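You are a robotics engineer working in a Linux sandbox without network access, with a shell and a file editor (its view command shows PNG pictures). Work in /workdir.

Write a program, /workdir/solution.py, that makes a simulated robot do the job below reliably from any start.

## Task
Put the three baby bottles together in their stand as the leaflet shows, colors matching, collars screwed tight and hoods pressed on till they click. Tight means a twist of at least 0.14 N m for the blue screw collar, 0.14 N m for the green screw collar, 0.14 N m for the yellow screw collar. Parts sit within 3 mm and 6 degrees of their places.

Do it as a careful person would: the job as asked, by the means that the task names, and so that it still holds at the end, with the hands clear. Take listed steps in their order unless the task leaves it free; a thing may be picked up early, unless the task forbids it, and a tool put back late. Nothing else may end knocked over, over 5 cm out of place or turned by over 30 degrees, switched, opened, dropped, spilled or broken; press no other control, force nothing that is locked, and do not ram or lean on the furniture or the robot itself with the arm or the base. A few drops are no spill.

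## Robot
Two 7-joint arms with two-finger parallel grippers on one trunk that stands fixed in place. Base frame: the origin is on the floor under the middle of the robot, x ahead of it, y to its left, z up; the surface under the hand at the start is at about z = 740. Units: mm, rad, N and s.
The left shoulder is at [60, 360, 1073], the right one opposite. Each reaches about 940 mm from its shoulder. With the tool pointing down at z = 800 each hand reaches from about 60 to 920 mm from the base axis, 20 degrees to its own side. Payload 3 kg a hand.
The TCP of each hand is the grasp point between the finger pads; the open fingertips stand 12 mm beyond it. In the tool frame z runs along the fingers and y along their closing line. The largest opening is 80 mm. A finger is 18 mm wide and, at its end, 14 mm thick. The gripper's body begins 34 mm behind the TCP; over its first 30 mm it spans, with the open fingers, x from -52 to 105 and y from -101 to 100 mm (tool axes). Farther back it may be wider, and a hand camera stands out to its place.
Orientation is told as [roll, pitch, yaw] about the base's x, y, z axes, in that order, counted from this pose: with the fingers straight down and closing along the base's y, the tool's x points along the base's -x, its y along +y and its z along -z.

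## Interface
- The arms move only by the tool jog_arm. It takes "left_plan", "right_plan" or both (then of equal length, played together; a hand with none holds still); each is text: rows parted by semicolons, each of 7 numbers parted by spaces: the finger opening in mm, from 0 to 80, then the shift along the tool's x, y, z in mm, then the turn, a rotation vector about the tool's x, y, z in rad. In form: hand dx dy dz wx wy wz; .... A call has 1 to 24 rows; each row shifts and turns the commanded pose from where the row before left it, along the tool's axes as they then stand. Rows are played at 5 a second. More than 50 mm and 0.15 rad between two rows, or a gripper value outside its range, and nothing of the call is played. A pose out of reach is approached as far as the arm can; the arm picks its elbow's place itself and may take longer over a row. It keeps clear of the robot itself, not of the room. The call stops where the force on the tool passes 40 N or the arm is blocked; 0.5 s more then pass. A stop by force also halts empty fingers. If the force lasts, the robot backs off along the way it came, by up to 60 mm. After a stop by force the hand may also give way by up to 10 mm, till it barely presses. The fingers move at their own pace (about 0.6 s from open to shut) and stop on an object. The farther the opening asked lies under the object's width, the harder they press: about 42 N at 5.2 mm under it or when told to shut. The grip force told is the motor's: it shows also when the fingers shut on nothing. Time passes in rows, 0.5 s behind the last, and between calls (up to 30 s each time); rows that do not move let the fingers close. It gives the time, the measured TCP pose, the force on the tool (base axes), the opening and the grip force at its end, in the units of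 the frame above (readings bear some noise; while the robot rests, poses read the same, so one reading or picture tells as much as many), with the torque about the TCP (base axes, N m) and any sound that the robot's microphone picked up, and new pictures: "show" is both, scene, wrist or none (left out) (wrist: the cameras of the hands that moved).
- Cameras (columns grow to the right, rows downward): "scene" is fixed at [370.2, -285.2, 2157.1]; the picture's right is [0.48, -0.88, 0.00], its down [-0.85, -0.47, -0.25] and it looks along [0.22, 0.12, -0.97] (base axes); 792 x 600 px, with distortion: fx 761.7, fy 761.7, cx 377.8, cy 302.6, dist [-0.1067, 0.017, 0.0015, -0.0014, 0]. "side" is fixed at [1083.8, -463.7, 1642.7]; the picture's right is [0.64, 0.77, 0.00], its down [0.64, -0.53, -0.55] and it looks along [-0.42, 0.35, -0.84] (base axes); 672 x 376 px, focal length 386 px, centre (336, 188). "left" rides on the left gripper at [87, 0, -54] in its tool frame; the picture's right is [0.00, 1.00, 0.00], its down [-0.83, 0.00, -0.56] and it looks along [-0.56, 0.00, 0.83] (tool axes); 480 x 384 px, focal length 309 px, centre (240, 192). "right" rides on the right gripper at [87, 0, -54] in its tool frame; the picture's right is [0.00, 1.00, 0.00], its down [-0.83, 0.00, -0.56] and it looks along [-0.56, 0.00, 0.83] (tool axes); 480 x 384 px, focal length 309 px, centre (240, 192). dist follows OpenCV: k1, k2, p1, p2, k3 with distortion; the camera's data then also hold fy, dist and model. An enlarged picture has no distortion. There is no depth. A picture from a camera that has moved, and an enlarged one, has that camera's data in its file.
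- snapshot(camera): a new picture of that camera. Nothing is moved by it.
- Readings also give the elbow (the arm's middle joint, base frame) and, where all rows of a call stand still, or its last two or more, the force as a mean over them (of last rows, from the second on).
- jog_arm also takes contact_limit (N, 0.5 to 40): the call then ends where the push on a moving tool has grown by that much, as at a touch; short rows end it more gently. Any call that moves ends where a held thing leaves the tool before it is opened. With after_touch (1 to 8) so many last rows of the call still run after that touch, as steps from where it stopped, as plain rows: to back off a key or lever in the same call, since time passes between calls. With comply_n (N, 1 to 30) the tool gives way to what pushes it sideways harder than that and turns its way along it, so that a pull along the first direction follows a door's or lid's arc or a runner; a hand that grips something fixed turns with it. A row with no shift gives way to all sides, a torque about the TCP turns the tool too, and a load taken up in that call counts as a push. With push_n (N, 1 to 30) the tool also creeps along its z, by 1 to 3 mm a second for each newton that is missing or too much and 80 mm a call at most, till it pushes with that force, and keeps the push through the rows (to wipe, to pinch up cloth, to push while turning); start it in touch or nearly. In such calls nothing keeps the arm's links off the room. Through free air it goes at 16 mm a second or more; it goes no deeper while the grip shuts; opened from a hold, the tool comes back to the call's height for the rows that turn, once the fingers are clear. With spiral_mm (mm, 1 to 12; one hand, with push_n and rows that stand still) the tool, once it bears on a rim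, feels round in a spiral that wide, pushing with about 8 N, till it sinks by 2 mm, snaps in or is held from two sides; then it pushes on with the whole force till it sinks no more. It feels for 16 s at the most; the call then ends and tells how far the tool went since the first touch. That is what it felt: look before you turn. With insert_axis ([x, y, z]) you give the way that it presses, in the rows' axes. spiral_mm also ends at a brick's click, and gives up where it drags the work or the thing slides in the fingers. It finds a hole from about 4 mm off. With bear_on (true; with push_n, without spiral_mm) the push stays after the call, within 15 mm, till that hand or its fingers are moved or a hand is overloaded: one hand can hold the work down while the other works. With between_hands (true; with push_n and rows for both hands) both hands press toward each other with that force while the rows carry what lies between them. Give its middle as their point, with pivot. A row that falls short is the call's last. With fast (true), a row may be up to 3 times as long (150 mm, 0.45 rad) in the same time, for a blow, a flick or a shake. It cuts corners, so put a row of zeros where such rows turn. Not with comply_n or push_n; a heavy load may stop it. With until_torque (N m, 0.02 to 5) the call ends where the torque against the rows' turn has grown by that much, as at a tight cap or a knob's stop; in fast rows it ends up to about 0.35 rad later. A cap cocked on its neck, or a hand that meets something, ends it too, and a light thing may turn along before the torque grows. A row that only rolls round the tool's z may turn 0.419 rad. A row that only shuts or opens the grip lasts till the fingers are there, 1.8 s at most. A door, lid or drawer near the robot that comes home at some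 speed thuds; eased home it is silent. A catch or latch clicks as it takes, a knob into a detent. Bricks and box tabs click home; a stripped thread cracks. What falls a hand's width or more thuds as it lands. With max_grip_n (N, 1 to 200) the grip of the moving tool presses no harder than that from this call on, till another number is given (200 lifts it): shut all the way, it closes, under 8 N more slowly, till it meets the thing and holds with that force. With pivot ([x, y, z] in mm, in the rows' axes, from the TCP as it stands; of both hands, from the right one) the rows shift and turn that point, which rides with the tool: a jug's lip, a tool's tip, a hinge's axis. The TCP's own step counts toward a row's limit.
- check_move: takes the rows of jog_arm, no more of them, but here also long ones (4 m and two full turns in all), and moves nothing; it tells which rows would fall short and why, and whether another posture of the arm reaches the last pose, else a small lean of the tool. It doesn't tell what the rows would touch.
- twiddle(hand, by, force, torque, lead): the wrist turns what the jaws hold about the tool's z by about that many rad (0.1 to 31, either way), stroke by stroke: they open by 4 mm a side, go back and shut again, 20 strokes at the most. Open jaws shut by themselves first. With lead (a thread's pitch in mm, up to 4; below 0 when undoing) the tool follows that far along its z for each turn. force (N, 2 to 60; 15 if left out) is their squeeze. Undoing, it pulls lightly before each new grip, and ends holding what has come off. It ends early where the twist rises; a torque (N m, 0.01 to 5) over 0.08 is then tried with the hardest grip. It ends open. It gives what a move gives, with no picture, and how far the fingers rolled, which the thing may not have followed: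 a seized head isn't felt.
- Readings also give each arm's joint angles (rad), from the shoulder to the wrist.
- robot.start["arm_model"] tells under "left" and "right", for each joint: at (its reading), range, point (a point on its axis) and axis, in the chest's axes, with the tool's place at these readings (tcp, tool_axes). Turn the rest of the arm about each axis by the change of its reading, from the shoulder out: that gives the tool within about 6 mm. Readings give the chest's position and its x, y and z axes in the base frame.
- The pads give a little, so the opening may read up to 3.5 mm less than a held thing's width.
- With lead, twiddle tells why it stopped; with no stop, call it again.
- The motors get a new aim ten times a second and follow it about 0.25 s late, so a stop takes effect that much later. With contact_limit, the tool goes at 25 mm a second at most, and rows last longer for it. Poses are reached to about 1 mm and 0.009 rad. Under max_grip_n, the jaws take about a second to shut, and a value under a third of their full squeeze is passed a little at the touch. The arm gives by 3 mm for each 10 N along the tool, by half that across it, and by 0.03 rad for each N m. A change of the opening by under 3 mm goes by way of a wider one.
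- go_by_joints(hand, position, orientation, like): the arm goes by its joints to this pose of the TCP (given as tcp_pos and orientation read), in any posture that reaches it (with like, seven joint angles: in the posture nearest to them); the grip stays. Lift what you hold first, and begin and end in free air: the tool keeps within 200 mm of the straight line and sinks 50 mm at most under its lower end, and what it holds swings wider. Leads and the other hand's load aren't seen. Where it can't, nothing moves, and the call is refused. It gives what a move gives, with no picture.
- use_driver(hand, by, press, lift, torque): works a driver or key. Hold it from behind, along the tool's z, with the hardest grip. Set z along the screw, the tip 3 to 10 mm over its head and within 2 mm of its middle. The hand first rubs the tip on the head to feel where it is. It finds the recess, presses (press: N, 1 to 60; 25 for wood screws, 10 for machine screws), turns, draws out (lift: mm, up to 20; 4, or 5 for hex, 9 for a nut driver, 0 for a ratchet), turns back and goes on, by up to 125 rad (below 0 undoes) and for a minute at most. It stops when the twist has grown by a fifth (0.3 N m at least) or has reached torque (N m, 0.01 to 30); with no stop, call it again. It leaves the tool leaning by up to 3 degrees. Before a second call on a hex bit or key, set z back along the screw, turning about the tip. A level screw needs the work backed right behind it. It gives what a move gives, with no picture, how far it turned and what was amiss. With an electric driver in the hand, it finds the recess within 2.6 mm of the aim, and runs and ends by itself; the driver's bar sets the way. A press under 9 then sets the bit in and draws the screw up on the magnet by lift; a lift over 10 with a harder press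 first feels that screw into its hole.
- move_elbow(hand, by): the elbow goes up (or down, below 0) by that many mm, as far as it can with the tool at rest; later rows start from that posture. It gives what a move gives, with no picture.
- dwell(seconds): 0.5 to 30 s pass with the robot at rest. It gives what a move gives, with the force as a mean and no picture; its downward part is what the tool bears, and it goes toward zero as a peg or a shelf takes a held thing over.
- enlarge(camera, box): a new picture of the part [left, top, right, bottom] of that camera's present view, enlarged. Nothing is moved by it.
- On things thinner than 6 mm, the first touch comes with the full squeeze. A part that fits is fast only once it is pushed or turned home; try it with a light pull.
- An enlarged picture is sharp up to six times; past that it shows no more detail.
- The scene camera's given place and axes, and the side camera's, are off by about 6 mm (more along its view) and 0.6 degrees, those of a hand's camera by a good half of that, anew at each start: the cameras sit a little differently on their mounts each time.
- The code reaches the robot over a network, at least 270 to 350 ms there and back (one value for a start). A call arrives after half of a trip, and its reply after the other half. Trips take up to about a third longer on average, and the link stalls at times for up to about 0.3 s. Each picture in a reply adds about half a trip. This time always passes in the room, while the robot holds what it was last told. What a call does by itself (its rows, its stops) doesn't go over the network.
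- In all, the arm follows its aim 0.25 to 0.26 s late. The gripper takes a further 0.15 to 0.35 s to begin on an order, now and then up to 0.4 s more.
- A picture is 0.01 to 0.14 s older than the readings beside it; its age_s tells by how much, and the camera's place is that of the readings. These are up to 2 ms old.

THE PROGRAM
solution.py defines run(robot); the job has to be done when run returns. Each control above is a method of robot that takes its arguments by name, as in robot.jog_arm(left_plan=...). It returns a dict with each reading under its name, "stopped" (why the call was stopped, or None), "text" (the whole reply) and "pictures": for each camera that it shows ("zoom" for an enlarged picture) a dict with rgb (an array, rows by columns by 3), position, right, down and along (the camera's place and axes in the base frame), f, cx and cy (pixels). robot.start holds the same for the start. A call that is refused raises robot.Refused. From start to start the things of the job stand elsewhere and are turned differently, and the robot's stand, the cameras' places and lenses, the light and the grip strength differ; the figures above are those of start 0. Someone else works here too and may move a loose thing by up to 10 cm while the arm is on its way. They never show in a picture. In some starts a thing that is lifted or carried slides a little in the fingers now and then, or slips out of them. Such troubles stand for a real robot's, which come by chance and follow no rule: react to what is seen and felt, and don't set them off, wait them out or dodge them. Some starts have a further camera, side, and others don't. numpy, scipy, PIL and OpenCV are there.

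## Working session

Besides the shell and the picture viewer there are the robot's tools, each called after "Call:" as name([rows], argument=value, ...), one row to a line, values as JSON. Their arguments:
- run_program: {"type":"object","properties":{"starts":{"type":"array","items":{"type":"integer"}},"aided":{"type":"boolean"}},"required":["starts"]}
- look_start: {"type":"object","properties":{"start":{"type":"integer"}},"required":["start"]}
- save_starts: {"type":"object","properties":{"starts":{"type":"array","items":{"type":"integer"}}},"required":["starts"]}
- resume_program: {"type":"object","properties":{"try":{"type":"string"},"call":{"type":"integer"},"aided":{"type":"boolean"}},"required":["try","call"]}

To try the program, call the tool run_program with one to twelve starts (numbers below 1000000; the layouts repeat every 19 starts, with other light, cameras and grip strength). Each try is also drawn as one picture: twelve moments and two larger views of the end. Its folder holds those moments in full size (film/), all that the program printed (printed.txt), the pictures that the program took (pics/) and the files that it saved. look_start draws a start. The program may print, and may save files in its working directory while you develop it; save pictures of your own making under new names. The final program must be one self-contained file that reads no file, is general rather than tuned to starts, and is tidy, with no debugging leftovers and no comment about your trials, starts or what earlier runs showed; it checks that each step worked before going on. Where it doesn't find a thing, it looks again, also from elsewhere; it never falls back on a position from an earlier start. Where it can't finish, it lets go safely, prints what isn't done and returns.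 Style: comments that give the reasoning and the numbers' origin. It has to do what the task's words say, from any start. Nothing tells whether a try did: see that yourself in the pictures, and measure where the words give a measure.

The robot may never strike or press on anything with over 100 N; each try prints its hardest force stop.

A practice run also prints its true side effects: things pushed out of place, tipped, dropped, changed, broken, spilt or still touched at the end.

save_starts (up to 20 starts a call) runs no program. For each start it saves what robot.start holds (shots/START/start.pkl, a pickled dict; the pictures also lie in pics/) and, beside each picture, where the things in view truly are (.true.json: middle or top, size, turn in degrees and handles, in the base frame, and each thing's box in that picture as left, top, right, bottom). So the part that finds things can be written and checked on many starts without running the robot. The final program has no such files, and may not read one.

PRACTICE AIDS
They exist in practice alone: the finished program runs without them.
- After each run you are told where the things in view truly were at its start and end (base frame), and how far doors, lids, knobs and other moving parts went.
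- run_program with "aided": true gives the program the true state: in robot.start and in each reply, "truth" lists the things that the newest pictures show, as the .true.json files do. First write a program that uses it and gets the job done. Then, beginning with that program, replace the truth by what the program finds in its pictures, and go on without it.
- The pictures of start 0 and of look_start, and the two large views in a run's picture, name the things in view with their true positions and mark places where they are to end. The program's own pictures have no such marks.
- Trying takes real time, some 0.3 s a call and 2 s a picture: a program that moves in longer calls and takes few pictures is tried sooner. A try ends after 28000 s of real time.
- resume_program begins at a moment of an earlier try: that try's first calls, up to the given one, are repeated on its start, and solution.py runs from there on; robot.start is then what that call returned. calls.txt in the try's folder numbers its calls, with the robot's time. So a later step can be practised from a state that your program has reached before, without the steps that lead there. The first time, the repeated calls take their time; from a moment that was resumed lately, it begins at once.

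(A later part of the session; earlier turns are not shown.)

```bash
cd /workdir; ls; ls src dev; wc -l src/*; cat src/60_job.py
```

```text
__pycache__
dev
pics
runs
shots
solution.py
src
src_v1
start0
dev:
a.py
b.py
build.sh
builds
cap.py
col.py
e1.py
e2.py
e3.py
e4.py
e5.py
e6.py
e7.py
e8.py
e9.py
fix13.npy
hook.py
lay.png
lay.py
lg.py
lib.py
load.py
loc_20_13.pkl
loc_20_3.pkl
loc_20_4.pkl
loc_20_7.pkl
m0.png
m12.png
m18.png
m6.png
mk.sh
mont.py
pics.py
prof.py
prof2.py
s2.sh
sheet.png
sheet.py
show.sh
sub.py
t_detect.py
t_leaf.py
t_loc.py
t_plan.py
t_prof.py
t_vis.py
truth.txt
v.sh
v1.py
x1.py
x2.py
x3.py
x4.py
y1.py

src:
00_head.py
10_things.py
20_vision.py
30_arm.py
40_plan.py
50_table.py
60_job.py
   63 src/00_head.py
  132 src/10_things.py
  390 src/20_vision.py
  228 src/30_arm.py
  264 src/40_plan.py
  238 src/50_table.py
  625 src/60_job.py
 1940 total

# --------------------------------------------------------------------------
# The job
# --------------------------------------------------------------------------

CARRY_GRIP = 25         # N; the parts weigh a few tenths of a newton
SCREWED_DOWN = 104.0    # height of a collar's foot over the table: two turns of 3 mm under where it first rests
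TIGHT = 0.24            # N m; the 0.14 asked for, and four times the torque reading's noise
CLEAR = 190             # over the table, a hand passes the finished bottles with 20 mm to spare
HIGH = 290              # from this height a hand's camera sees the table's whole depth
PATIENCE = 8            # failures of one chore, after which it is left undone


class Job:
    def __init__(self, robot):
        self.robot = robot
        self.arms = [Arm(robot, "left"), Arm(robot, "right")]
        self.table = None
        self.unchecked = set()    # the colours whose stacks are due for a look
        self.caught = set()       # the parts that can't be lifted off their bottles any more
        self.fast = set()         # of those, the ones that are tight or have clicked

    # ---- getting about

    def obstacles(self):
        return self.table.obstacles() if self.table else Obstacles([], None)

    def other(self, arm):
        return self.arms[arm is self.arms[0]]

    def nearest(self, point, arms=None):
        return min(arms or self.arms, key=lambda arm: gap(arm.shoulder, point))

    def park(self, arm):
        """Beside the table's front corner, clear of the other arm and of the scene camera's view."""
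        rest = Pose.tilted([420, 520 * arm.sign, TABLE + HIGH], 0.0)
        if np.linalg.norm(arm.pose.position - rest.position) > 10:
            arm.move(route(arm, rest, self.obstacles()))
            arm.raise_elbow()

    def go(self, arm, pose, opening=None):
        """Only one arm works over the table at a time."""
        self.park(self.other(arm))
        arm.move(route(arm, pose, self.obstacles()), opening)
        arm.raise_elbow()

    def look(self, arm):
        view = arm.look()
        if self.table:
            view.known = self.table.known + ([arm.pose.carry(arm.held)] if arm.held else [])
        return view

    def look_at(self, arm, spot, height, swing=0.0):
        """A picture with a spot of the table in its middle, as far as reach and the leaflet allow."""
        yaw = arm.bearing(spot) + swing
        # The camera is 87 mm behind the TCP and 54 mm over it, and looks 34 degrees ahead.
        pose = Pose.tilted(spot - (0.675 * (height + 34) - 87) * heading(yaw), yaw).at_height(TABLE + height)
        obstacles = self.obstacles()
        while pose.position[0] > 400 and (arm.reserve(pose) < AMPLE_RESERVE
                                          or obstacles.room(arm, pose, 80) < AMPLE_ROOM):
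            pose = pose.shifted(-10 * heading(arm.bearing(pose.position)))
        self.go(arm, pose, None if arm.held else 80)
        return self.look(arm)

    def look_around(self):
        """Pictures of the whole table, each with its arm: four from straight ahead, then more from other sides."""
        for places in (((540, 420, 0), (540, 130, 0)),
                       ((600, 620, 0.3), (720, 400, -1.2), (700, 100, 1.2), (480, 270, 0), (700, 60, -1.2))):
            for arm, (x, y, yaw) in itertools.product(self.arms, places):
                self.go(arm, Pose.tilted([x, y * arm.sign, TABLE + HIGH], yaw * arm.sign), 80)
                yield arm, self.look(arm)

    # ---- finding things

    def survey(self):
        """Find everything, and learn how the hands' cameras sit on their mounts."""
        for arm in self.arms:
            self.park(arm)
        overview = [View(self.robot.snapshot(camera=camera)["pictures"][camera])
                    for camera in ("scene", "side") if camera in self.robot.start["pictures"]]
        for view in overview:
            view.sort_colours(view.table_colour())
        views = {arm: [] for arm in self.arms}
        for count, (arm, view) in enumerate(self.look_around(), 1):
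            views[arm].append(view)
            if count >= 4:
                near = [view for own in views.values() for view in own]
                leaflet = find_leaflet(near + overview)
                things, missing = take_stock(near, leaflet)
                note("survey", count, missing, leaflet)
                if leaflet and not missing:
                    break
        if any(kind == "ring" for kind, _ in missing):
            raise Trouble("the stand isn't seen")
        self.table = Table(things, leaflet)
        self.table.loose += [Thing(kind, colour, self.table.rings[1].foot, lost=True) for kind, colour in missing]
        for arm in self.arms:
            arm.sightings = views[arm]

    def calibrate(self, arm):
        """Look at one thing from three sides: a camera that sits off shows it in three places."""
        marks = [thing for thing in self.table.known if thing.kind in ("ring", "collar", "nipple")]
        mark = min(marks, key=lambda thing: gap(thing.foot, [640, 200 * arm.sign]) + 60 * (thing.kind == "nipple"))
        # 150 mm is just over the loose bottles.
        views = arm.sightings + [self.look_at(arm, mark.foot, 150, swing) for swing in (-1.3, 0, 1.3)]
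        arm.camera_error = camera_error(views, self.table.known)
        note("camera", arm.camera_error.round(3).tolist())
        for view in views:
            self.table.notice(view.corrected(arm.camera_error))

    def search(self, part):
        """Find a part that has been moved or has fallen: around its last place first, then all over the table."""
        part.lost, examined = True, []
        arm = self.nearest(part.foot)
        for _, view in itertools.chain([(arm, self.look_at(arm, part.foot, HIGH))], self.look_around()):
            self.table.follow_stand(view)
            self.table.notice(view)
            for spot in self.table.stray_spots(view, part):
                if all(gap(spot, other) > 40 for other in examined):
                    examined.append(spot)
                    views = [self.look_at(self.nearest(spot), spot, CLEAR, swing) for swing in (-1.2, 0, 1.2)]
                    seen, score = locate(views, part, spot, self.table.leaflet)
                    note("locate", part, spot.round(), seen.middle.round(1), seen.axis.round(2), round(score, 2))
                    if score > 0.25:
                        self.table.found(part, seen)
                        return
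        raise Trouble(f"the {part} is nowhere to be seen")

    def find_stand(self, arm):
        for swing in (0, 0.8, -0.8):
            view = self.look_at(arm, self.table.rings[1].foot, HIGH, swing)
            self.table.notice(view)
            if self.table.follow_stand(view):
                return
        raise Trouble("the stand is nowhere to be seen")

    def over_stack(self, colour, grips, rise):
        """Hover `rise` mm over the best of grips() at a ring, once the stand is seen to be there.

        Gives that grip and the picture taken from it.
        """
        stack, confirmed = self.table.stacks[colour], False
        for _ in range(4):
            grip = best_of([grip for grip in grips() if self.table.plain_view(colour, grip.pose.yaw)],
                           self.table.obstacles(stack))
            if not grip:
                raise Trouble(f"the hand can't get at the {colour} ring")
            self.go(grip.arm, grip.pose.shifted(rise * UP), None if grip.arm.held else grip.opening)
            view, before = self.look(grip.arm), stack[0].foot
            if self.table.follow_stand(view, colour) or confirmed:
                if gap(before, stack[0].foot) < 15:
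                    return grip, view
            else:
                # Either it is gone, or the hand and what it holds hide too much of it.
                self.find_stand(grip.arm)
                confirmed = gap(before, stack[0].foot) < 5
        raise Trouble("the stand keeps moving")

    # ---- taking and putting down

    def pick(self, grip, part):
        """Take a loose part and lift it."""
        arm, before = grip.arm, replace(part)
        self.go(arm, grip.pose.shifted(HOVER * UP), grip.opening)
        if part not in self.table.notice(self.look(arm)):
            self.search(part)
            if part in self.table.loose and gap(part.foot, before.foot) < 20:
                self.go(arm, grip.pose.shifted(HOVER * UP), grip.opening)
        if part not in self.table.loose or gap(part.foot, before.foot) >= 20 or part.axis @ before.axis < 0.98:
            raise Trouble(f"the {part} was not where it had been")
        pose = grip.pose.shifted(part.foot - before.foot)
        if self.table.obstacles([part]).room(arm, pose, grip.opening) < LEAST_ROOM - 2:
            raise Trouble(f"there is less room around the {part} than it seemed")
        self.close_on(arm, pose, part, CARRY_GRIP)
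        if part.stands:
            # The fingers have centred it; while it is still on the table, one picture tells where it is in them.
            seen, share = settle(self.look(arm), part)
            arm.held = arm.pose.take(seen if share > 0.3 else part)
            note("held", arm.held.foot.round(1), (seen.foot - part.foot).round(1), round(share, 2))
        else:
            arm.held = centred(arm.pose.take(part), grip.square)
        self.table.loose.remove(part)
        arm.move([arm.aim.shifted(15 * UP)])

    def close_on(self, arm, pose, part, force, exact=1.5):
        """Come down around a part from above and shut the fingers on it."""
        if arm.approach(np.zeros(3), pose.position, 6, exact):
            raise Trouble(f"the hand met something over the {part}")
        if abs(arm.pose.position[2] - pose.position[2]) > 1.3:
            arm.feel(arm.aim.shifted((pose.position[2] - arm.pose.position[2]) * UP))
        arm.grip(0, force)
        # The pads give by up to 3.5 mm.
        if arm.width < EMPTY or part.axis[2] == 1 and not -4 < arm.width - HANDLING[part.kind].width < 3:
            raise Trouble(f"the fingers shut to {arm.width} mm on the {part}")

    def check_grip(self, arm, view):
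        """Measure how the held part lies in the fingers now, as it may have slid; tells whether it was seen."""
        def measured(model, spread):
            x, shares = fit(lambda x: [(view, arm.pose.carry(model(x)))], spread, (10, 5, 2.5, 1.5))
            note("grip", x.round(2).tolist(), shares.round(2))
            return model(x), shares[0]

        # The pads keep it in their middle and square to them; it can slide and swing between them.
        swung, swung_share = measured(lambda x: arm.held.moved(x[:3], [*x[3:], 0], np.zeros(3)),
                                      [4, 0.5, 6, 0.015, 0.15])
        # One camera can hardly tell a slight swing from a shift along its view. The part's weight draws it
        # straight down, so that is taken to have happened unless the picture clearly shows more.
        sunk, sunk_share = measured(lambda x: arm.held.moved(x[0] * UP @ arm.pose.axes), [8])
        if max(swung_share, sunk_share) < 0.3:
            return False
        arm.held = sunk if sunk_share > swung_share - 0.12 else swung
        return True

    def lower(self, arm, foot, yaw, entry, beyond):
        """Lower the held part onto `foot`, or `beyond` mm past it, until it rests; gives how far over it that is.

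        Its way may be barred from `entry` mm over that place on, so it is centred just above.
        """
        pose = placing(arm.held, foot, yaw)
        offset = (foot - pose.position) @ pose.axes
        if np.linalg.norm(pose.lean - arm.aim.lean) > 0.015:
            arm.move([pose.at_height(arm.aim.position[2])])
        if not arm.approach(offset, foot + 3 * UP, entry - 3, 0.6):
            arm.feel(arm.aim.shifted(-(3 + beyond) * UP), TOUCH - 1, 1.5)
        return (arm.pose.position + arm.pose.axes @ offset - foot)[2]

    def let_go(self, arm, rise=HOVER):
        arm.release()
        arm.move([arm.aim.shifted(rise * UP)], stride=18)

    def resting_place(self, arm, held, part, takers, keep_clear):
        """A free spot, and the grip there, where an arm can stand a part for one of `takers`, now or later."""
        now, later = self.table.obstacles([part]), self.table.obstacles([part], filled=part.kind != "bottle")
        for foot in self.table.free_spots(part, keep_clear):
            there = Thing(part.kind, part.colour, foot)
            able = [taker for taker in takers if reaches(taker, grip_pose(there, 0.0), AMPLE_RESERVE + 4)]
            if able and gap(foot, arm.shoulder) < 900:
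                put = best_of(resting_grips(arm, held, foot), now)
                get = put and put.cost < 9 and best_of(upright_grips(able, there), later)
                if get and get.cost < 7:
                    return foot, put
        return None

    def put_down(self, arm, takers=(), keep_clear=()):
        """Stand the held part on a free spot of the table, as upright as the hand can; gives it."""
        part = arm.pose.carry(arm.held)
        place = (self.resting_place(arm, arm.held, part, takers or self.takers(part), keep_clear)
                 or self.resting_place(arm, arm.held, part, self.arms, ()))
        if not place:
            raise Trouble(f"there is no place for the {part}")
        foot, grip = place
        self.go(arm, grip.pose.shifted(HOVER * UP))
        view = self.look(arm)
        self.table.notice(view)
        seen = self.check_grip(arm, view)
        pose = placing(arm.held, foot, grip.pose.yaw)
        if self.table.obstacles().room(arm, pose, grip.opening, arm.held) < LEAST_ROOM - 2:
            raise Trouble(f"the place for the {part} isn't free")
        short = self.lower(arm, foot, grip.pose.yaw, 6, 25)
        part = arm.pose.carry(arm.held)
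        note("put", round(short, 1), round(part.tilt, 2))
        if seen and abs(short) < 4 and part.tilt < 0.15:
            part = Thing(part.kind, part.colour, np.array([*part.foot[:2], TABLE]))
        else:
            part.lost = True
        self.table.loose.append(part)
        self.let_go(arm)
        if part not in self.table.notice(self.look(arm)):
            self.search(part)
        return part
< truncated lines 354-428 >
...n_back(150)])
            for arm in (idle, busy):
                arm.move([leaning(arm.aim)[0]])
        return taker

    # ---- getting within reach

    def workers(self, ring, least=LEAST_RESERVE + 1):
        """The arms that easily reach over a ring with an upright hand; if none does, those that just do."""
        pose = Pose.tilted([*ring.foot[:2], TABLE + HANDLING["hood"].seat + HANDLING["hood"].height], 0.0)
        return ([arm for arm in self.arms if reaches(arm, pose, AMPLE_RESERVE)]
                or [arm for arm in self.arms if reaches(arm, pose, least)])

    def takers(self, part):
        """The arms that could put a part in its place; a nipple fits on any bottle."""
        rings = [ring for ring in self.table.rings if part.colour in (ring.colour, "amber")]
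        return [arm for arm in self.arms if any(arm in self.workers(ring) for ring in rings)] or self.arms

    def stand_in_reach(self):
        # Before it is filled, it has to leave 4 mm for its creeping under the screwing.
        least = LEAST_RESERVE + (5 if len(self.table.mounted) == 3 else 1)
        return all(self.workers(ring, least) for ring in self.table.rings)

    def draw_stand_near(self):
        """Screwing needs an upright hand over each ring; slide the stand as little as gives that."""
        rings, middle = self.table.rings, self.table.rings[1].foot
        # A bottle spins in its ring, so only an empty stand can be turned.
        angles = np.arange(-0.4, 0.41, 0.08) if len(self.table.mounted) == 3 else [0.0]
        options = []
        for dx, dy, angle in itertools.product(range(-201, 1, 3), range(-45, 46, 9), angles):
            there = [ring.moved([dx, dy, 0], angle * UP, middle) for ring in rings]
            # An upright hand reaches 803 mm from its shoulder where it hovers over a bottle.
            if all(gap(ring.foot, self.nearest(ring.foot).shoulder) < 803 - AMPLE_RESERVE for ring in there):
                # If at all possible, it stays within the 5 cm that count as its place.
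                cost = max(gap(a.foot, b.foot) for a, b in zip(rings, there)) + 5 * max(np.hypot(dx, dy) - 44, 0)
                options.append((cost, there, np.array([dx, dy, 0.0]), angle))
        if not options:
            raise Trouble("the stand is too far away")
        _, there, shift, angle = min(options, key=lambda option: option[0])
        halfway = [ring.moved(shift / 2, angle / 2 * UP, middle) for ring in rings]
        swept = self.table.base(there) + self.table.base(halfway)
        for part in self.table.standing:
            if min(gap(part.foot, disc.foot) - disc.shape.radius for disc in swept) < part.shape.radius + 4:
                self.set_aside(part, self.arms, there)
        # It is taken by whatever is uppermost, best in its middle.
        stacks = [list(self.table.stacks.values())[k] for k in (1, 0, 2)]
        stack = next((stack for stack in stacks
                      if best_of(upright_grips(self.arms, stack[-1], TILTS), self.table.obstacles(stack))), stacks[0])
        grip, view = self.over_stack(stack[0].colour, lambda: upright_grips(self.arms, stack[-1], TILTS), HOVER)
        self.table.notice(view)
        if gap(middle, rings[1].foot) > 10:
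            raise Trouble("the stand was not where it had been")
        arm, handle = grip.arm, stack[-1]
        self.close_on(arm, grip_pose(handle, grip.pose.yaw, grip.tilt), handle, CARRY_GRIP)
        start, way = arm.pose, handle.moved(shift, angle * UP, middle).foot - handle.foot
        arm.feel(Pose.tilted(arm.aim.position + way, grip.pose.yaw + angle, grip.tilt), 2 * TOUCH, 4)
        share = gap(arm.pose.position, start.position) / max(np.linalg.norm(way), 1)
        self.table.move_stand(share * shift, share * angle)
        self.let_go(arm)
        self.find_stand(arm)
        if not self.stand_in_reach():
            raise Trouble("the stand is still too far away")

    def hemmed_in(self, part):
        """Whether a hand can get at a part now, but hardly once bottles stand in the rings."""
        grips = upright_grips(self.arms, part, TILTS)
        later = best_of(grips, self.table.obstacles([part], filled=True))
        now = best_of(grips, self.table.obstacles([part]))
        return bool(now) and (not later or later.cost > max(9, now.cost + 2))

    # ---- the leaflet's steps

    def parts_for(self, kind, colour):
        return [part for part in self.table.standing if part.kind == kind and part.colour in (colour, "amber")]

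    def fetch(self, kind, colour):
        """Take the part for this bottle with an arm that reaches its ring; gives that arm."""
        workers = self.workers(self.table.stacks[colour][0])
        for _ in range(2):
            parts = self.parts_for(kind, colour)
            if not parts or not workers:
                break
            grips = {part: best_of(upright_grips(workers, part), self.table.obstacles([part])) for part in parts}
            part = min(parts, key=lambda part: gap(part.foot, workers[0].shoulder) / 500
                       + (grips[part].cost if grips[part] else 1000))
            if grips[part]:
                self.pick(grips[part], part)
                return grips[part].arm
            self.set_aside(part, workers)
        raise Trouble(f"the {kind} for the {colour} bottle can't be reached")

    def mount(self, kind, colour):
        """Put a part in its ring or on its bottle."""
        stack = self.table.stacks[colour]
        arm = self.fetch(kind, colour)
        entry = max(thing.top for thing in stack) - TABLE - HANDLING[kind].seat
        grip, view = self.over_stack(
            colour, lambda: resting_grips(arm, arm.held, self.table.seated(kind, colour).foot), entry + 30)
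        if not self.check_grip(arm, view):
            raise Trouble(f"the {arm.held} isn't seen in the fingers")
        if kind != "bottle" and not self.table.inspect(view, colour, 1):
            raise Trouble(f"the {colour} bottle isn't seen in its ring")
        part, arm.heard = self.table.seated(kind, colour), ""
        short = self.lower(arm, part.foot, grip.pose.yaw, entry, 6)
        note("short", round(short, 1), arm.force)
        if 3.5 < short < entry + 3 and not arm.clicked:
            # It stands on the rim of what it should slip into or over.
            arm.play([arm.aim] * 3, push_n=6, spiral_mm=3)
            short = arm.pose.carry(arm.held).foot[2] - part.foot[2]
            note("spiral", round(short, 1), arm.force)
        if not -4 < short < 3.5 and not arm.clicked:
            raise Trouble(f"the {part} came to rest {short:.0f} mm over its place")
        stack.append(part)
        self.unchecked.add(colour)
        arm.held = None
        if kind == "hood":
            self.press(arm, part)
        self.let_go(arm)

    def survey_stack(self, colour, rise):
        """Hover over a stack with an empty hand; gives the arm, and the uppermost part as seen or None."""
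        stack = self.table.stacks[colour]
        arm = self.nearest(stack[0].foot, self.workers(stack[0]))
        if gap(self.other(arm).pose.position, stack[0].foot) < 15:
            arm = self.other(arm)
        _, view = self.over_stack(colour, lambda: upright_grips([arm], stack[-1]), rise)
        return arm, self.table.inspect(view, colour)

    def check(self, colour):
        """See that the uppermost part of a stack sits within the 3 mm and 6 degrees asked for."""
        stack = self.table.stacks[colour]
        _, seen = self.survey_stack(colour, HOVER)
        part = stack[-1]
        if not seen or abs(seen.foot[2] - part.foot[2]) > 2.5 or seen.tilt > 0.09:
            if part not in self.caught:
                self.table.loose.append(replace(stack.pop(), lost=True))
            raise Trouble(f"the {part} isn't seen to sit in its place")
        self.unchecked.remove(colour)

    def press(self, arm, hood):
        """Press a hood home, and harder as long as it hasn't been heard to snap on."""
        for push in (8, 16, 28):
            arm.play([arm.aim] * 5, push_n=push)
            note("press", push, arm.force, arm.heard)
            if arm.clicked:
                self.caught.add(hood)
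                self.fast.add(hood)
                return

    def press_again(self, colour):
        """If a hood neither clicks nor stands high after the hardest push, it had snapped on unheard."""
        hood = self.table.stacks[colour][-1]
        arm, _ = self.survey_stack(colour, HOVER)
        self.close_on(arm, grip_pose(hood, arm.aim.yaw), hood, 200, 0.7)
        arm.heard = ""
        self.press(arm, hood)
        self.caught.add(hood)
        self.let_go(arm)
        _, seen = self.survey_stack(colour, HOVER)
        if not arm.clicked and not (seen and seen.foot[2] - hood.foot[2] < 2):
            raise Trouble(f"the {hood} doesn't click")
        self.fast.add(hood)

    def screw(self, colour):
        """Turn a collar down, stroke by stroke, and tighten it.

        The bottle is loose in its ring, so only friction under it keeps it from turning along:
        about 0.012 N m for each newton that the hand pushes down. 10 N do while the thread runs
        free; tightening takes 28 N, and the bottle then slips before the thread could strip.
        """
        collar, tight = self.table.stacks[colour][-1], False
        for stroke in range(12):
            arm, seen = self.survey_stack(colour, 31)
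            if not seen:
                raise Trouble(f"the {collar} isn't seen on its bottle")
            collar.foot[2] = seen.foot[2]
            # Its height is seen to about 0.5 mm, and three long strokes bring it down.
            still_to_go = collar.foot[2] - TABLE - SCREWED_DOWN
            if tight and still_to_go < 2:
                self.fast.add(collar)
                return
            free_run = still_to_go > 1.3 and stroke < 5
            angle, push, twist = (4.0, 10, 0.3) if free_run else (1.6, 28, 0.08)
            # 18 mm over its foot, the palm stays 6 mm over the nipples' tips.
            pose = Pose.tilted(collar.at(18), arm.bearing(collar.foot) - 0.3 * arm.sign + angle / 2)
            looking = arm.aim.yaw
            arm.roll(pose.yaw)
            self.close_on(arm, pose, collar, 200, 0.7)
            self.caught.add(collar)
            arm.play([arm.aim] * 4, push_n=push)
            # Should the bottle keep slipping first, twice the torque's noise has to do as a margin.
            stopped = arm.play(arm.path([replace(arm.aim, yaw=arm.aim.yaw - angle)], 1, twist),
                               push_n=push, until_torque=TIGHT if stroke < 8 else 0.19)
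            tight = not free_run and "torque" in (stopped or "")
            self.let_go(arm, 28)
            arm.roll(looking)
        raise Trouble(f"the {collar} doesn't get tight")

    # ---- all of it

    def chores(self):
        """What is to do as things stand, most urgent first: a description, a method and its arguments."""
        if not self.table:
            yield "find the stand and the parts", self.survey
            return
        if any(arm.held for arm in self.arms):
            yield from ((f"put down the {arm.held}", self.put_down, arm) for arm in self.arms if arm.held)
            return
        for arm in reversed(self.arms):
            if not arm.camera_error.any():
                yield f"calibrate the {arm.side} camera", self.calibrate, arm
        yield from ((f"find the {part}", self.search, part) for part in self.table.loose if part.lost)
        yield from ((f"stand up the {part}", self.stand_up, part)
                    for part in self.table.loose if not part.lost and not part.stands)
        if not self.stand_in_reach():
            yield "draw the stand within reach", self.draw_stand_near
        stacks = self.table.stacks
        yield from ((f"check the {colour} bottle", self.check, colour)
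                    for colour in stacks if colour in self.unchecked and len(stacks[colour]) > 1)
        if any(len(stack) == 1 for stack in stacks.values()):
            yield from ((f"bring out the {part}", self.set_aside, part, self.takers(part))
                        for part in self.table.standing if part.kind != "bottle" and self.hemmed_in(part))
        for (level, kind), (colour, stack) in itertools.product(enumerate(ORDER, 1), stacks.items()):
            if len(stack) == level and self.parts_for(kind, colour) and (kind != "hood" or stack[-1] in self.fast):
                yield f"put the {colour} bottle's {kind} in place", self.mount, kind, colour
            elif len(stack) == level + 1 and kind == "collar" and stack[-1] not in self.fast:
                yield f"screw the {colour} collar tight", self.screw, colour
            elif len(stack) == level + 1 and kind == "hood" and stack[-1] not in self.fast:
                yield f"press the {colour} hood on", self.press_again, colour

    def recover(self):
        """After a trouble: see what the hands still hold, and bring empty ones up into free air."""
        self.unchecked = set(COLOURS)
        for arm in self.arms:
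            if arm.held:
                # Fingers that have lost a part take a moment to shut.
                arm.read(self.robot.dwell(seconds=1))
                if arm.width < EMPTY:
                    self.table.loose.append(replace(arm.pose.carry(arm.held), lost=True))
                    arm.held = None
            with contextlib.suppress(Trouble):
                if not arm.held:
                    arm.release()
                    arm.move([arm.aim.at_height(max(arm.aim.position[2], TABLE + CLEAR))], stride=18)

    def work(self):
        failures = collections.Counter()
        # The job takes some 35 chores; the limit only ends one that keeps being undone.
        for _ in range(250):
            name, method, *arguments = next((chore for chore in self.chores() if failures[chore[0]] < PATIENCE),
                                            (None, None))
            if not name:
                break
            note("CHORE", name)
            try:
                method(*arguments)
            except Trouble as trouble:
                print(f"While trying to {name}: {trouble}.")
                failures[name] += 1
                self.recover()

    def finish(self):
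        """Take the hands away, and tell what is not done."""
        for arm in self.arms:
            with contextlib.suppress(Trouble):
                if arm.held:
                    arm.feel(arm.aim.at_height(TABLE))
                    self.let_go(arm)
                self.park(arm)
        undone = [name for name, *_ in self.chores()]
        for colour, stack in self.table.stacks.items() if self.table else ():
            undone += [f"put the {colour} bottle's {kind} in place" for kind in ORDER[len(stack) - 1:]]
        print("Not done: " + "; ".join(dict.fromkeys(undone)) + "." if undone else "All three bottles are put together.")


def run(robot):
    job = Job(robot)
    try:
        job.work()
    finally:
        job.finish()
```

```bash
cd /workdir; cat src/00_head.py src/10_things.py src/30_arm.py
```

```text
"""Put three baby bottles together in their stand.

The leaflet's order is kept: bottles into the rings of their colour, nipples
onto the necks, collars screwed on, hoods pressed on. Every part is a turned
body of one colour, so it is found and measured by fitting its known outline
to the colour edges in the hand cameras' pictures.

Units are mm, rad and N, in the base frame unless a name says otherwise.
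"""
import collections
import contextlib
import copy
import itertools
from dataclasses import dataclass, replace

import cv2
import numpy as np
from scipy.ndimage import map_coordinates
from scipy.spatial.transform import Rotation

TABLE = 740.0
UP = np.array([0.0, 0.0, 1.0])
COLOURS = ("blue", "green", "yellow")


class Trouble(Exception):
    """A step did not go as planned; the caller may try it afresh."""


def unit(vector):
    return vector / np.linalg.norm(vector)


def turn(rotation_vector):
    return cv2.Rodrigues(np.asarray(rotation_vector, float))[0]


def turn_between(a, b):
    """The smallest rotation that takes the unit vector a to b."""
    axis = np.array([a[1] * b[2] - a[2] * b[1], a[2] * b[0] - a[0] * b[2], a[0] * b[1] - a[1] * b[0]])
    sine = np.linalg.norm(axis)
    if sine < 1e-9:
        return np.eye(3) if a @ b > 0 else turn(np.pi * unit(np.cross(a, [0.6, 0.8, 0.0])))
    return turn(axis / sine * np.arctan2(sine, a @ b))


def lean_between(a, b):
    """That rotation as a rotation vector."""
    return Rotation.from_matrix(turn_between(a, b)).as_rotvec()


def heading(angle):
    return np.array([np.cos(angle), np.sin(angle), 0.0])


def gap(a, b):
    """The level distance between two points."""
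    return float(np.hypot(a[0] - b[0], a[1] - b[1]))


def wrap(angle):
    return (angle + np.pi) % (2 * np.pi) - np.pi


# --------------------------------------------------------------------------
# The things
# --------------------------------------------------------------------------

def circles(profile, count=48):
    """Points on the circles (radius, height) of a turned body."""
    angle = np.linspace(0, 2 * np.pi, count, endpoint=False)
    return np.vstack([np.c_[r * np.cos(angle), r * np.sin(angle), np.full(count, z)]
                      for r, z in profile])


class Shape:
    """A turned body, as measured in close-up pictures.

    `coloured` lists its coloured convex pieces, `clear` those of no colour, and
    `bore` the circles of a hole that one can look through. `crisp` is the share
    of its outline that shows as an edge of its colour.
    """

    def __init__(self, radius, height, coloured, clear=(), bore=(), crisp=1.0):
        self.radius, self.height, self.crisp = radius, height, crisp
        self.pieces = [circles(piece) for piece in coloured]
        self.clear = [circles(piece) for piece in clear]
        self.surface = np.vstack(self.pieces + self.clear)
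        self.bore = [circles([circle]) for circle in bore]
        heights = [z for piece in coloured for _, z in piece]
        self.coloured_middle = (min(heights) + max(heights)) / 2


SHAPES = {
    "base": Shape(28, 6, [[(28, 0), (28, 6)]]),    # twelve of these cover the stand's 236 x 84 mm base
    "ring": Shape(29.6, 22, [[(29.6, 0), (29.6, 22)]], bore=[(26.5, 0), (26.5, 22)]),
    "bottle": Shape(24.5, 108, [[(25, 25), (25, 55)]], bore=[(25, 25), (25, 55)],
                    clear=[[(22, 0), (24.5, 4), (24.5, 86), (18.5, 96)], [(18.5, 96), (18.5, 108)]]),
    "nipple": Shape(17, 42, [[(12.6, 0), (12.6, 6)], [(16.8, 6), (16.8, 8.4)],
                             [(13.3, 8.4), (13.3, 17), (11.2, 24), (5.8, 29.5)],
                             [(5.2, 29.5), (5.7, 37.5), (3.8, 41)]]),
    "collar": Shape(24, 16, [[(23.8, 0), (23.8, 10.5)], [(19.9, 10.5), (19.9, 16)]],
                    bore=[(14, 16), (19, 0)]),
    # The hood's gloss pales its flanks, so its colour fades out, or ends 1 mm short of them.
    "hood": Shape(24.5, 44, [[(24.4, 0), (24.2, 3)], [(22.9, 3), (22.4, 26), (20.2, 34.5), (15, 41.7)]], crisp=0.75),
}


@dataclass(eq=False)
class Thing:
    """A part or a ring: `foot` is the middle of its underside, `axis` points to its top."""
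    kind: str
    colour: str
    foot: np.ndarray
    axis: np.ndarray = None
    lost: bool = False    # it is somewhere else, or may have tumbled

    def __post_init__(self):
        self.shape = SHAPES[self.kind]
        self.axis = UP if self.axis is None else self.axis

    def __str__(self):
        return self.kind if self.kind == "nipple" else f"{self.colour} {self.kind}"

    def place(self, points):
        """Points of the thing's own frame in the base frame."""
        if self.axis[2] == 1:
            return self.foot + points
        return self.foot + points @ turn_between(UP, self.axis).T

    def at(self, height):
        return self.foot + height * self.axis

    @property
    def middle(self):
        return self.at(self.shape.height / 2)

    @property
    def tilt(self):
        return float(np.arccos(np.clip(self.axis[2], -1, 1)))

    @property
    def stands(self):
        return self.axis[2] == 1 and self.foot[2] == TABLE and not self.lost

    @property
    def top(self):
        return max(self.foot[2], self.at(self.shape.height)[2]) + self.shape.radius * np.hypot(*self.axis[:2])

    @property
    def bottom(self):
        return self.place(self.shape.surface)[:, 2].min()

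    @property
    def footprint(self):
        """The radius of an upright post about its middle that contains it."""
        return np.hypot(self.shape.radius + self.shape.height / 2 * abs(self.axis[2]) * np.hypot(*self.axis[:2]),
                        self.shape.height / 2 * (1 - self.axis[2] ** 2))

    def hides(self, eye, points):
        """Which of the points lie behind it, taken as a slightly slimmer cylinder (a bottle without its neck)."""
        start, rays = eye - self.foot, points - eye
        height, climbs = start @ self.axis, rays @ self.axis
        ends = np.array([[0], [min(self.shape.height, 90)]])
        enter, leave = np.sort(np.clip((ends - height) / (climbs + 1e-9), 0, 1), axis=0)
        start, rays = start - height * self.axis, rays - climbs[:, None] * self.axis
        nearest = np.clip(-(rays @ start) / (np.sum(rays * rays, axis=1) + 1e-9), enter, leave)
        return (enter < leave) & (np.linalg.norm(start + nearest[:, None] * rays, axis=1) < self.shape.radius - 1.5)

    def moved(self, shift, tip=(0, 0, 0), about=None):
        """A copy, tipped by a rotation vector about a point and then shifted."""
        rotation, about = turn(tip), self.foot if about is None else about
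        return replace(self, foot=about + rotation @ (self.foot - about) + shift, axis=rotation @ self.axis)


@dataclass
class Leaflet:
    """The leaflet, an A3 sheet that leans back on a prop, as an obstacle."""
    middle: np.ndarray    # of its front edge on the table
    facing: float         # the direction in which it leans away

    WIDTH, HEIGHT, DEPTH, LEAN = 420, 265, 193, 0.47

    def clearance(self, points):
        x, y, z = np.moveaxis(points - self.middle, -1, 0)
        behind = x * np.cos(self.facing) + y * np.sin(self.facing)
        aside = y * np.cos(self.facing) - x * np.sin(self.facing)
        before_sheet = z * np.sin(self.LEAN) - behind * np.cos(self.LEAN)
        # The prop's feet stand out 15 mm at the sides.
        return np.max([before_sheet, np.abs(aside) - self.WIDTH / 2 - 15, z - self.HEIGHT,
                       behind - self.DEPTH], axis=0)

    def hides(self, view, point):
        return self.clearance(np.linspace(view.position, point, 100)).min() < 0


# --------------------------------------------------------------------------
# Moving
# --------------------------------------------------------------------------

TOOL_DOWN = np.diag([-1.0, 1.0, -1.0])
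GIVE = 0.55    # mm that the commanded pose lies deeper than the tool for each newton of push
TOUCH = 4      # N; well over the 1.5 N that the force reading wanders
EMPTY = 4      # mm; fingers shut farther than this hold nothing, as no part is thinner than 10 mm
SPARE_OPENING = 14    # mm; 7 to each side of a part


@dataclass
class Pose:
    """A pose of the tool: turned by `yaw` while it points down, then tipped by the rotation vector `lean`."""
    position: np.ndarray
    yaw: float
    lean: np.ndarray

    @classmethod
    def tilted(cls, position, yaw, tilt=0.0):
        """Tipped about the closing line, so the pads stay upright; above 0 the camera's side goes down."""
        return cls(np.array(position, float), yaw, tilt * heading(yaw - np.pi / 2))

    @property
    def axes(self):
        return turn(self.lean) @ turn(self.yaw * UP) @ TOOL_DOWN

    def shifted(self, shift):
        return replace(self, position=self.position + shift)

    def at_height(self, height):
        return replace(self, position=np.array([*self.position[:2], height]))

    def drawn_back(self, distance):
        return self.shifted(-distance * self.axes[:, 2])

    def towards(self, other, share):
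        return Pose(self.position + share * (other.position - self.position),
                    self.yaw + share * (other.yaw - self.yaw), self.lean + share * (other.lean - self.lean))

    def twist_to(self, other):
        return abs(other.yaw - self.yaw) + np.linalg.norm(other.lean - self.lean)

    def carry(self, thing):
        """A thing given in the tool's frame, in the base frame."""
        return replace(thing, foot=self.position + self.axes @ thing.foot, axis=self.axes @ thing.axis)

    def take(self, thing):
        """A thing given in the base frame, in the tool's frame."""
        return replace(thing, foot=(thing.foot - self.position) @ self.axes, axis=thing.axis @ self.axes)


class Arm:
    """One arm with its hand and camera."""

    # From the arm's model: the lengths from shoulder to elbow and on to the wrist.
    UPPER_ARM, FOREARM = 326.5, 392.5

    def __init__(self, robot, side):
        self.robot, self.side = robot, side
        self.sign = 1 if side == "left" else -1
        self.shoulder = np.array([60.0, 360.0 * self.sign, 1073.0])
        self.camera_error = np.zeros(6)
        self.table_colour = None
        self.sightings = []    # its first pictures of the table
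        self.held = None       # the thing between the fingers, in the tool's frame
        self.heard = ""
        self.read(robot.start)
        self.opening = min(self.width, 80.0)

    # ---- what the arm can do

    def bearing(self, point):
        return np.arctan2(point[1] - self.shoulder[1], point[0] - self.shoulder[0])

    def middle_yaw(self, point):
        """The yaw at which the last joint is in the middle of its +-2.87 rad."""
        return self.bearing(point) - self.sign * np.pi / 4

    def wrist(self, pose):
        """By the arm's model it lies 207 mm behind the TCP, and 88 mm off the tool's axis toward the shoulder."""
        along = pose.axes[:, 2]
        flange = pose.position - 207 * along
        inward = self.shoulder - flange
        return flange + 88 * unit(inward - (inward @ along) * along)

    def reserve(self, pose):
        """How much farther the arm could stretch at this pose."""
        return self.UPPER_ARM + self.FOREARM - np.linalg.norm(self.wrist(pose) - self.shoulder)

    def highest_elbow(self, wrist):
        """Where the elbow is when it is raised: the middle of the circle it can swing on, and the way up from there."""
        distance = min(np.linalg.norm(wrist - self.shoulder), self.UPPER_ARM + self.FOREARM - 0.1)
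        line = unit(wrist - self.shoulder)
        along = (distance ** 2 + self.UPPER_ARM ** 2 - self.FOREARM ** 2) / (2 * distance)
        return self.shoulder + along * line, np.sqrt(self.UPPER_ARM ** 2 - along ** 2) * unit(UP - line[2] * line)

    def pose_of(self, position, axes):
        lean = lean_between(-UP, axes[:, 2])
        level = turn(lean).T @ axes @ TOOL_DOWN
        middle = self.middle_yaw(position)
        return Pose(np.array(position, float), middle + wrap(np.arctan2(level[1, 0], level[0, 0]) - middle), lean)

    # ---- readings

    def read(self, reply, as_planned=False):
        self.heard += " ".join(line for line in reply["text"].splitlines() if line.startswith("heard"))
        self.force = np.array(reply.get(f"{self.side}_mean force", reply[f"{self.side}_contact_force"]), float)
        self.width = reply[f"{self.side}_width"]
        self.elbow = np.array(reply[f"{self.side}_elbow"], float)
        axes = Rotation.from_euler("xyz", reply[f"{self.side}_orientation"]).as_matrix() @ TOOL_DOWN
        self.pose = self.pose_of(reply[f"{self.side}_tcp_pos"], axes)
        # Rows start from the commanded pose, which isn't told. Counting the rows gives it best, since the
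        # joints' play keeps the tool up to 3 mm from it; after a stop or a push only the readings tell.
        self.push = self.force[2] if self.force[2] > 2 else 0.0
        felt = self.pose.shifted(-GIVE * self.push * UP)
        if not as_planned or np.linalg.norm(self.aim.position - felt.position) > 6 or self.aim.twist_to(felt) > 0.05:
            self.aim = felt

    @property
    def clicked(self):
        return "snap" in self.heard or "click" in self.heard

    def look(self):
        view = View(self.robot.snapshot(camera=self.side)["pictures"][self.side])
        if self.table_colour is None:
            self.table_colour = view.table_colour()
        view.sort_colours(self.table_colour)
        return view.corrected(self.camera_error)

    # ---- moves

    def play(self, poses, opening=None, **options):
        """Play one row for each pose; gives why the arm was stopped, or None."""
        self.opening = float(np.clip(self.opening if opening is None else opening, 0, 80))
        for first in range(0, len(poses), 24):
            rows, before = [], self.aim
            for pose in poses[first:first + 24]:
                axes = self.aim.axes
                row = [self.opening, *((pose.position - self.aim.position) @ axes),
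                       *Rotation.from_matrix(axes.T @ pose.axes).as_rotvec()]
                rows.append(" ".join(f"{value:.5f}" for value in row))
                self.aim = pose
            try:
                reply = self.robot.jog_arm(**{f"{self.side}_plan": "; ".join(rows)}, **options)
            except self.robot.Refused as refusal:
                self.aim = before
                raise Trouble(f"the {self.side} arm refused a move ({refusal})") from refusal
            stopped = reply["stopped"]
            self.read(reply, as_planned=not stopped and "push_n" not in options)
            if self.held and (self.width < EMPTY or "left the tool" in (stopped or "")):
                raise Trouble(f"the {self.held} slipped in the {self.side} hand")
            if stopped:
                return stopped
        return None

    def path(self, corners, stride, twist=0.14):
        """Poses in straight lines through the corners. The arm follows late, so it rests for a row at sharp ones."""
        poses, last, direction = [], self.aim, np.zeros(3)
        for corner in corners:
            leg = corner.position - last.position
            rows = max(np.linalg.norm(leg) / stride, last.twist_to(corner) / twist)
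            if rows > 1e-3:
                if leg @ direction < 0.7 * np.linalg.norm(leg) * np.linalg.norm(direction):
                    poses.append(last)
                count = int(np.ceil(rows))
                poses += [last.towards(corner, (k + 1) / count) for k in range(count)]
                last, direction = corner, leg
        return poses + [last, last]

    def move(self, corners, opening=None, stride=48):
        """Move through free air; with a part at half the speed, so it doesn't fly far if it slips."""
        stopped = self.play(self.path(corners, min(stride, 25) if self.held else stride), opening)
        if stopped:
            raise Trouble(f"the {self.side} arm was {stopped}")
        goal = corners[-1]
        if np.linalg.norm(self.pose.position - goal.position) > 10 or self.pose.twist_to(goal) > 0.07:
            raise Trouble(f"the {self.side} arm fell short of its goal")

    def raise_elbow(self):
        """The elbow creeps sideways from move to move; left alone, the forearm would come down among the parts."""
        middle, upward = self.highest_elbow(self.wrist(self.pose))
        if unit(self.elbow - middle) @ unit(upward) < np.cos(0.5):
            try:
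                self.read(self.robot.move_elbow(hand=self.side, by=float((middle + upward - self.elbow)[2] + 5)), True)
            except self.robot.Refused:
                print(f"The {self.side} elbow can't be raised here.")

    def roll(self, yaw):
        """Turn an upright hand on the spot, which the robot allows to go three times as fast."""
        if self.play(self.path([replace(self.aim, yaw=yaw)], 1, 0.4)):
            raise Trouble(f"the {self.side} hand was stopped as it turned")

    def feel(self, goal, limit=TOUCH, stride=10):
        """Move slowly until the push has grown by `limit`; tells whether it touched something."""
        stopped = self.play(self.path([goal], stride), contact_limit=limit)
        if stopped and "force" not in stopped:
            raise Trouble(f"the {self.side} arm was {stopped}")
        return bool(stopped)

    def approach(self, offset, goal, clear, exact, side=UP):
        """Bring the tool's point `offset` to `goal` from one side; tells whether something was touched on the way.

        The joints' play stays where it is as long as the arm keeps going one way, so the aim
        is corrected in steps, to be within `exact` mm of the line at `clear` mm before the goal.
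        """
        def miss(height):
            return goal + height * side - self.pose.position - self.pose.axes @ offset

        for step, height in enumerate((clear + 14, clear + 8, clear + 3)):
            if step > 0 and np.linalg.norm(np.cross(miss(height), side)) < exact:
                break
            if self.feel(self.aim.shifted(miss(height))):
                return True
        return self.feel(self.aim.shifted(miss(0)), stride=3)

    def grip(self, opening, force=200):
        self.play([self.aim], opening, max_grip_n=force)

    def release(self):
        """Take the push off first, so the hand doesn't drop when it opens."""
        self.held = None
        if self.push:
            self.play([self.aim.shifted(GIVE * (self.push - 1) * UP)] * 2)
        if self.opening == 0:
            self.grip(self.width + SPARE_OPENING)
```

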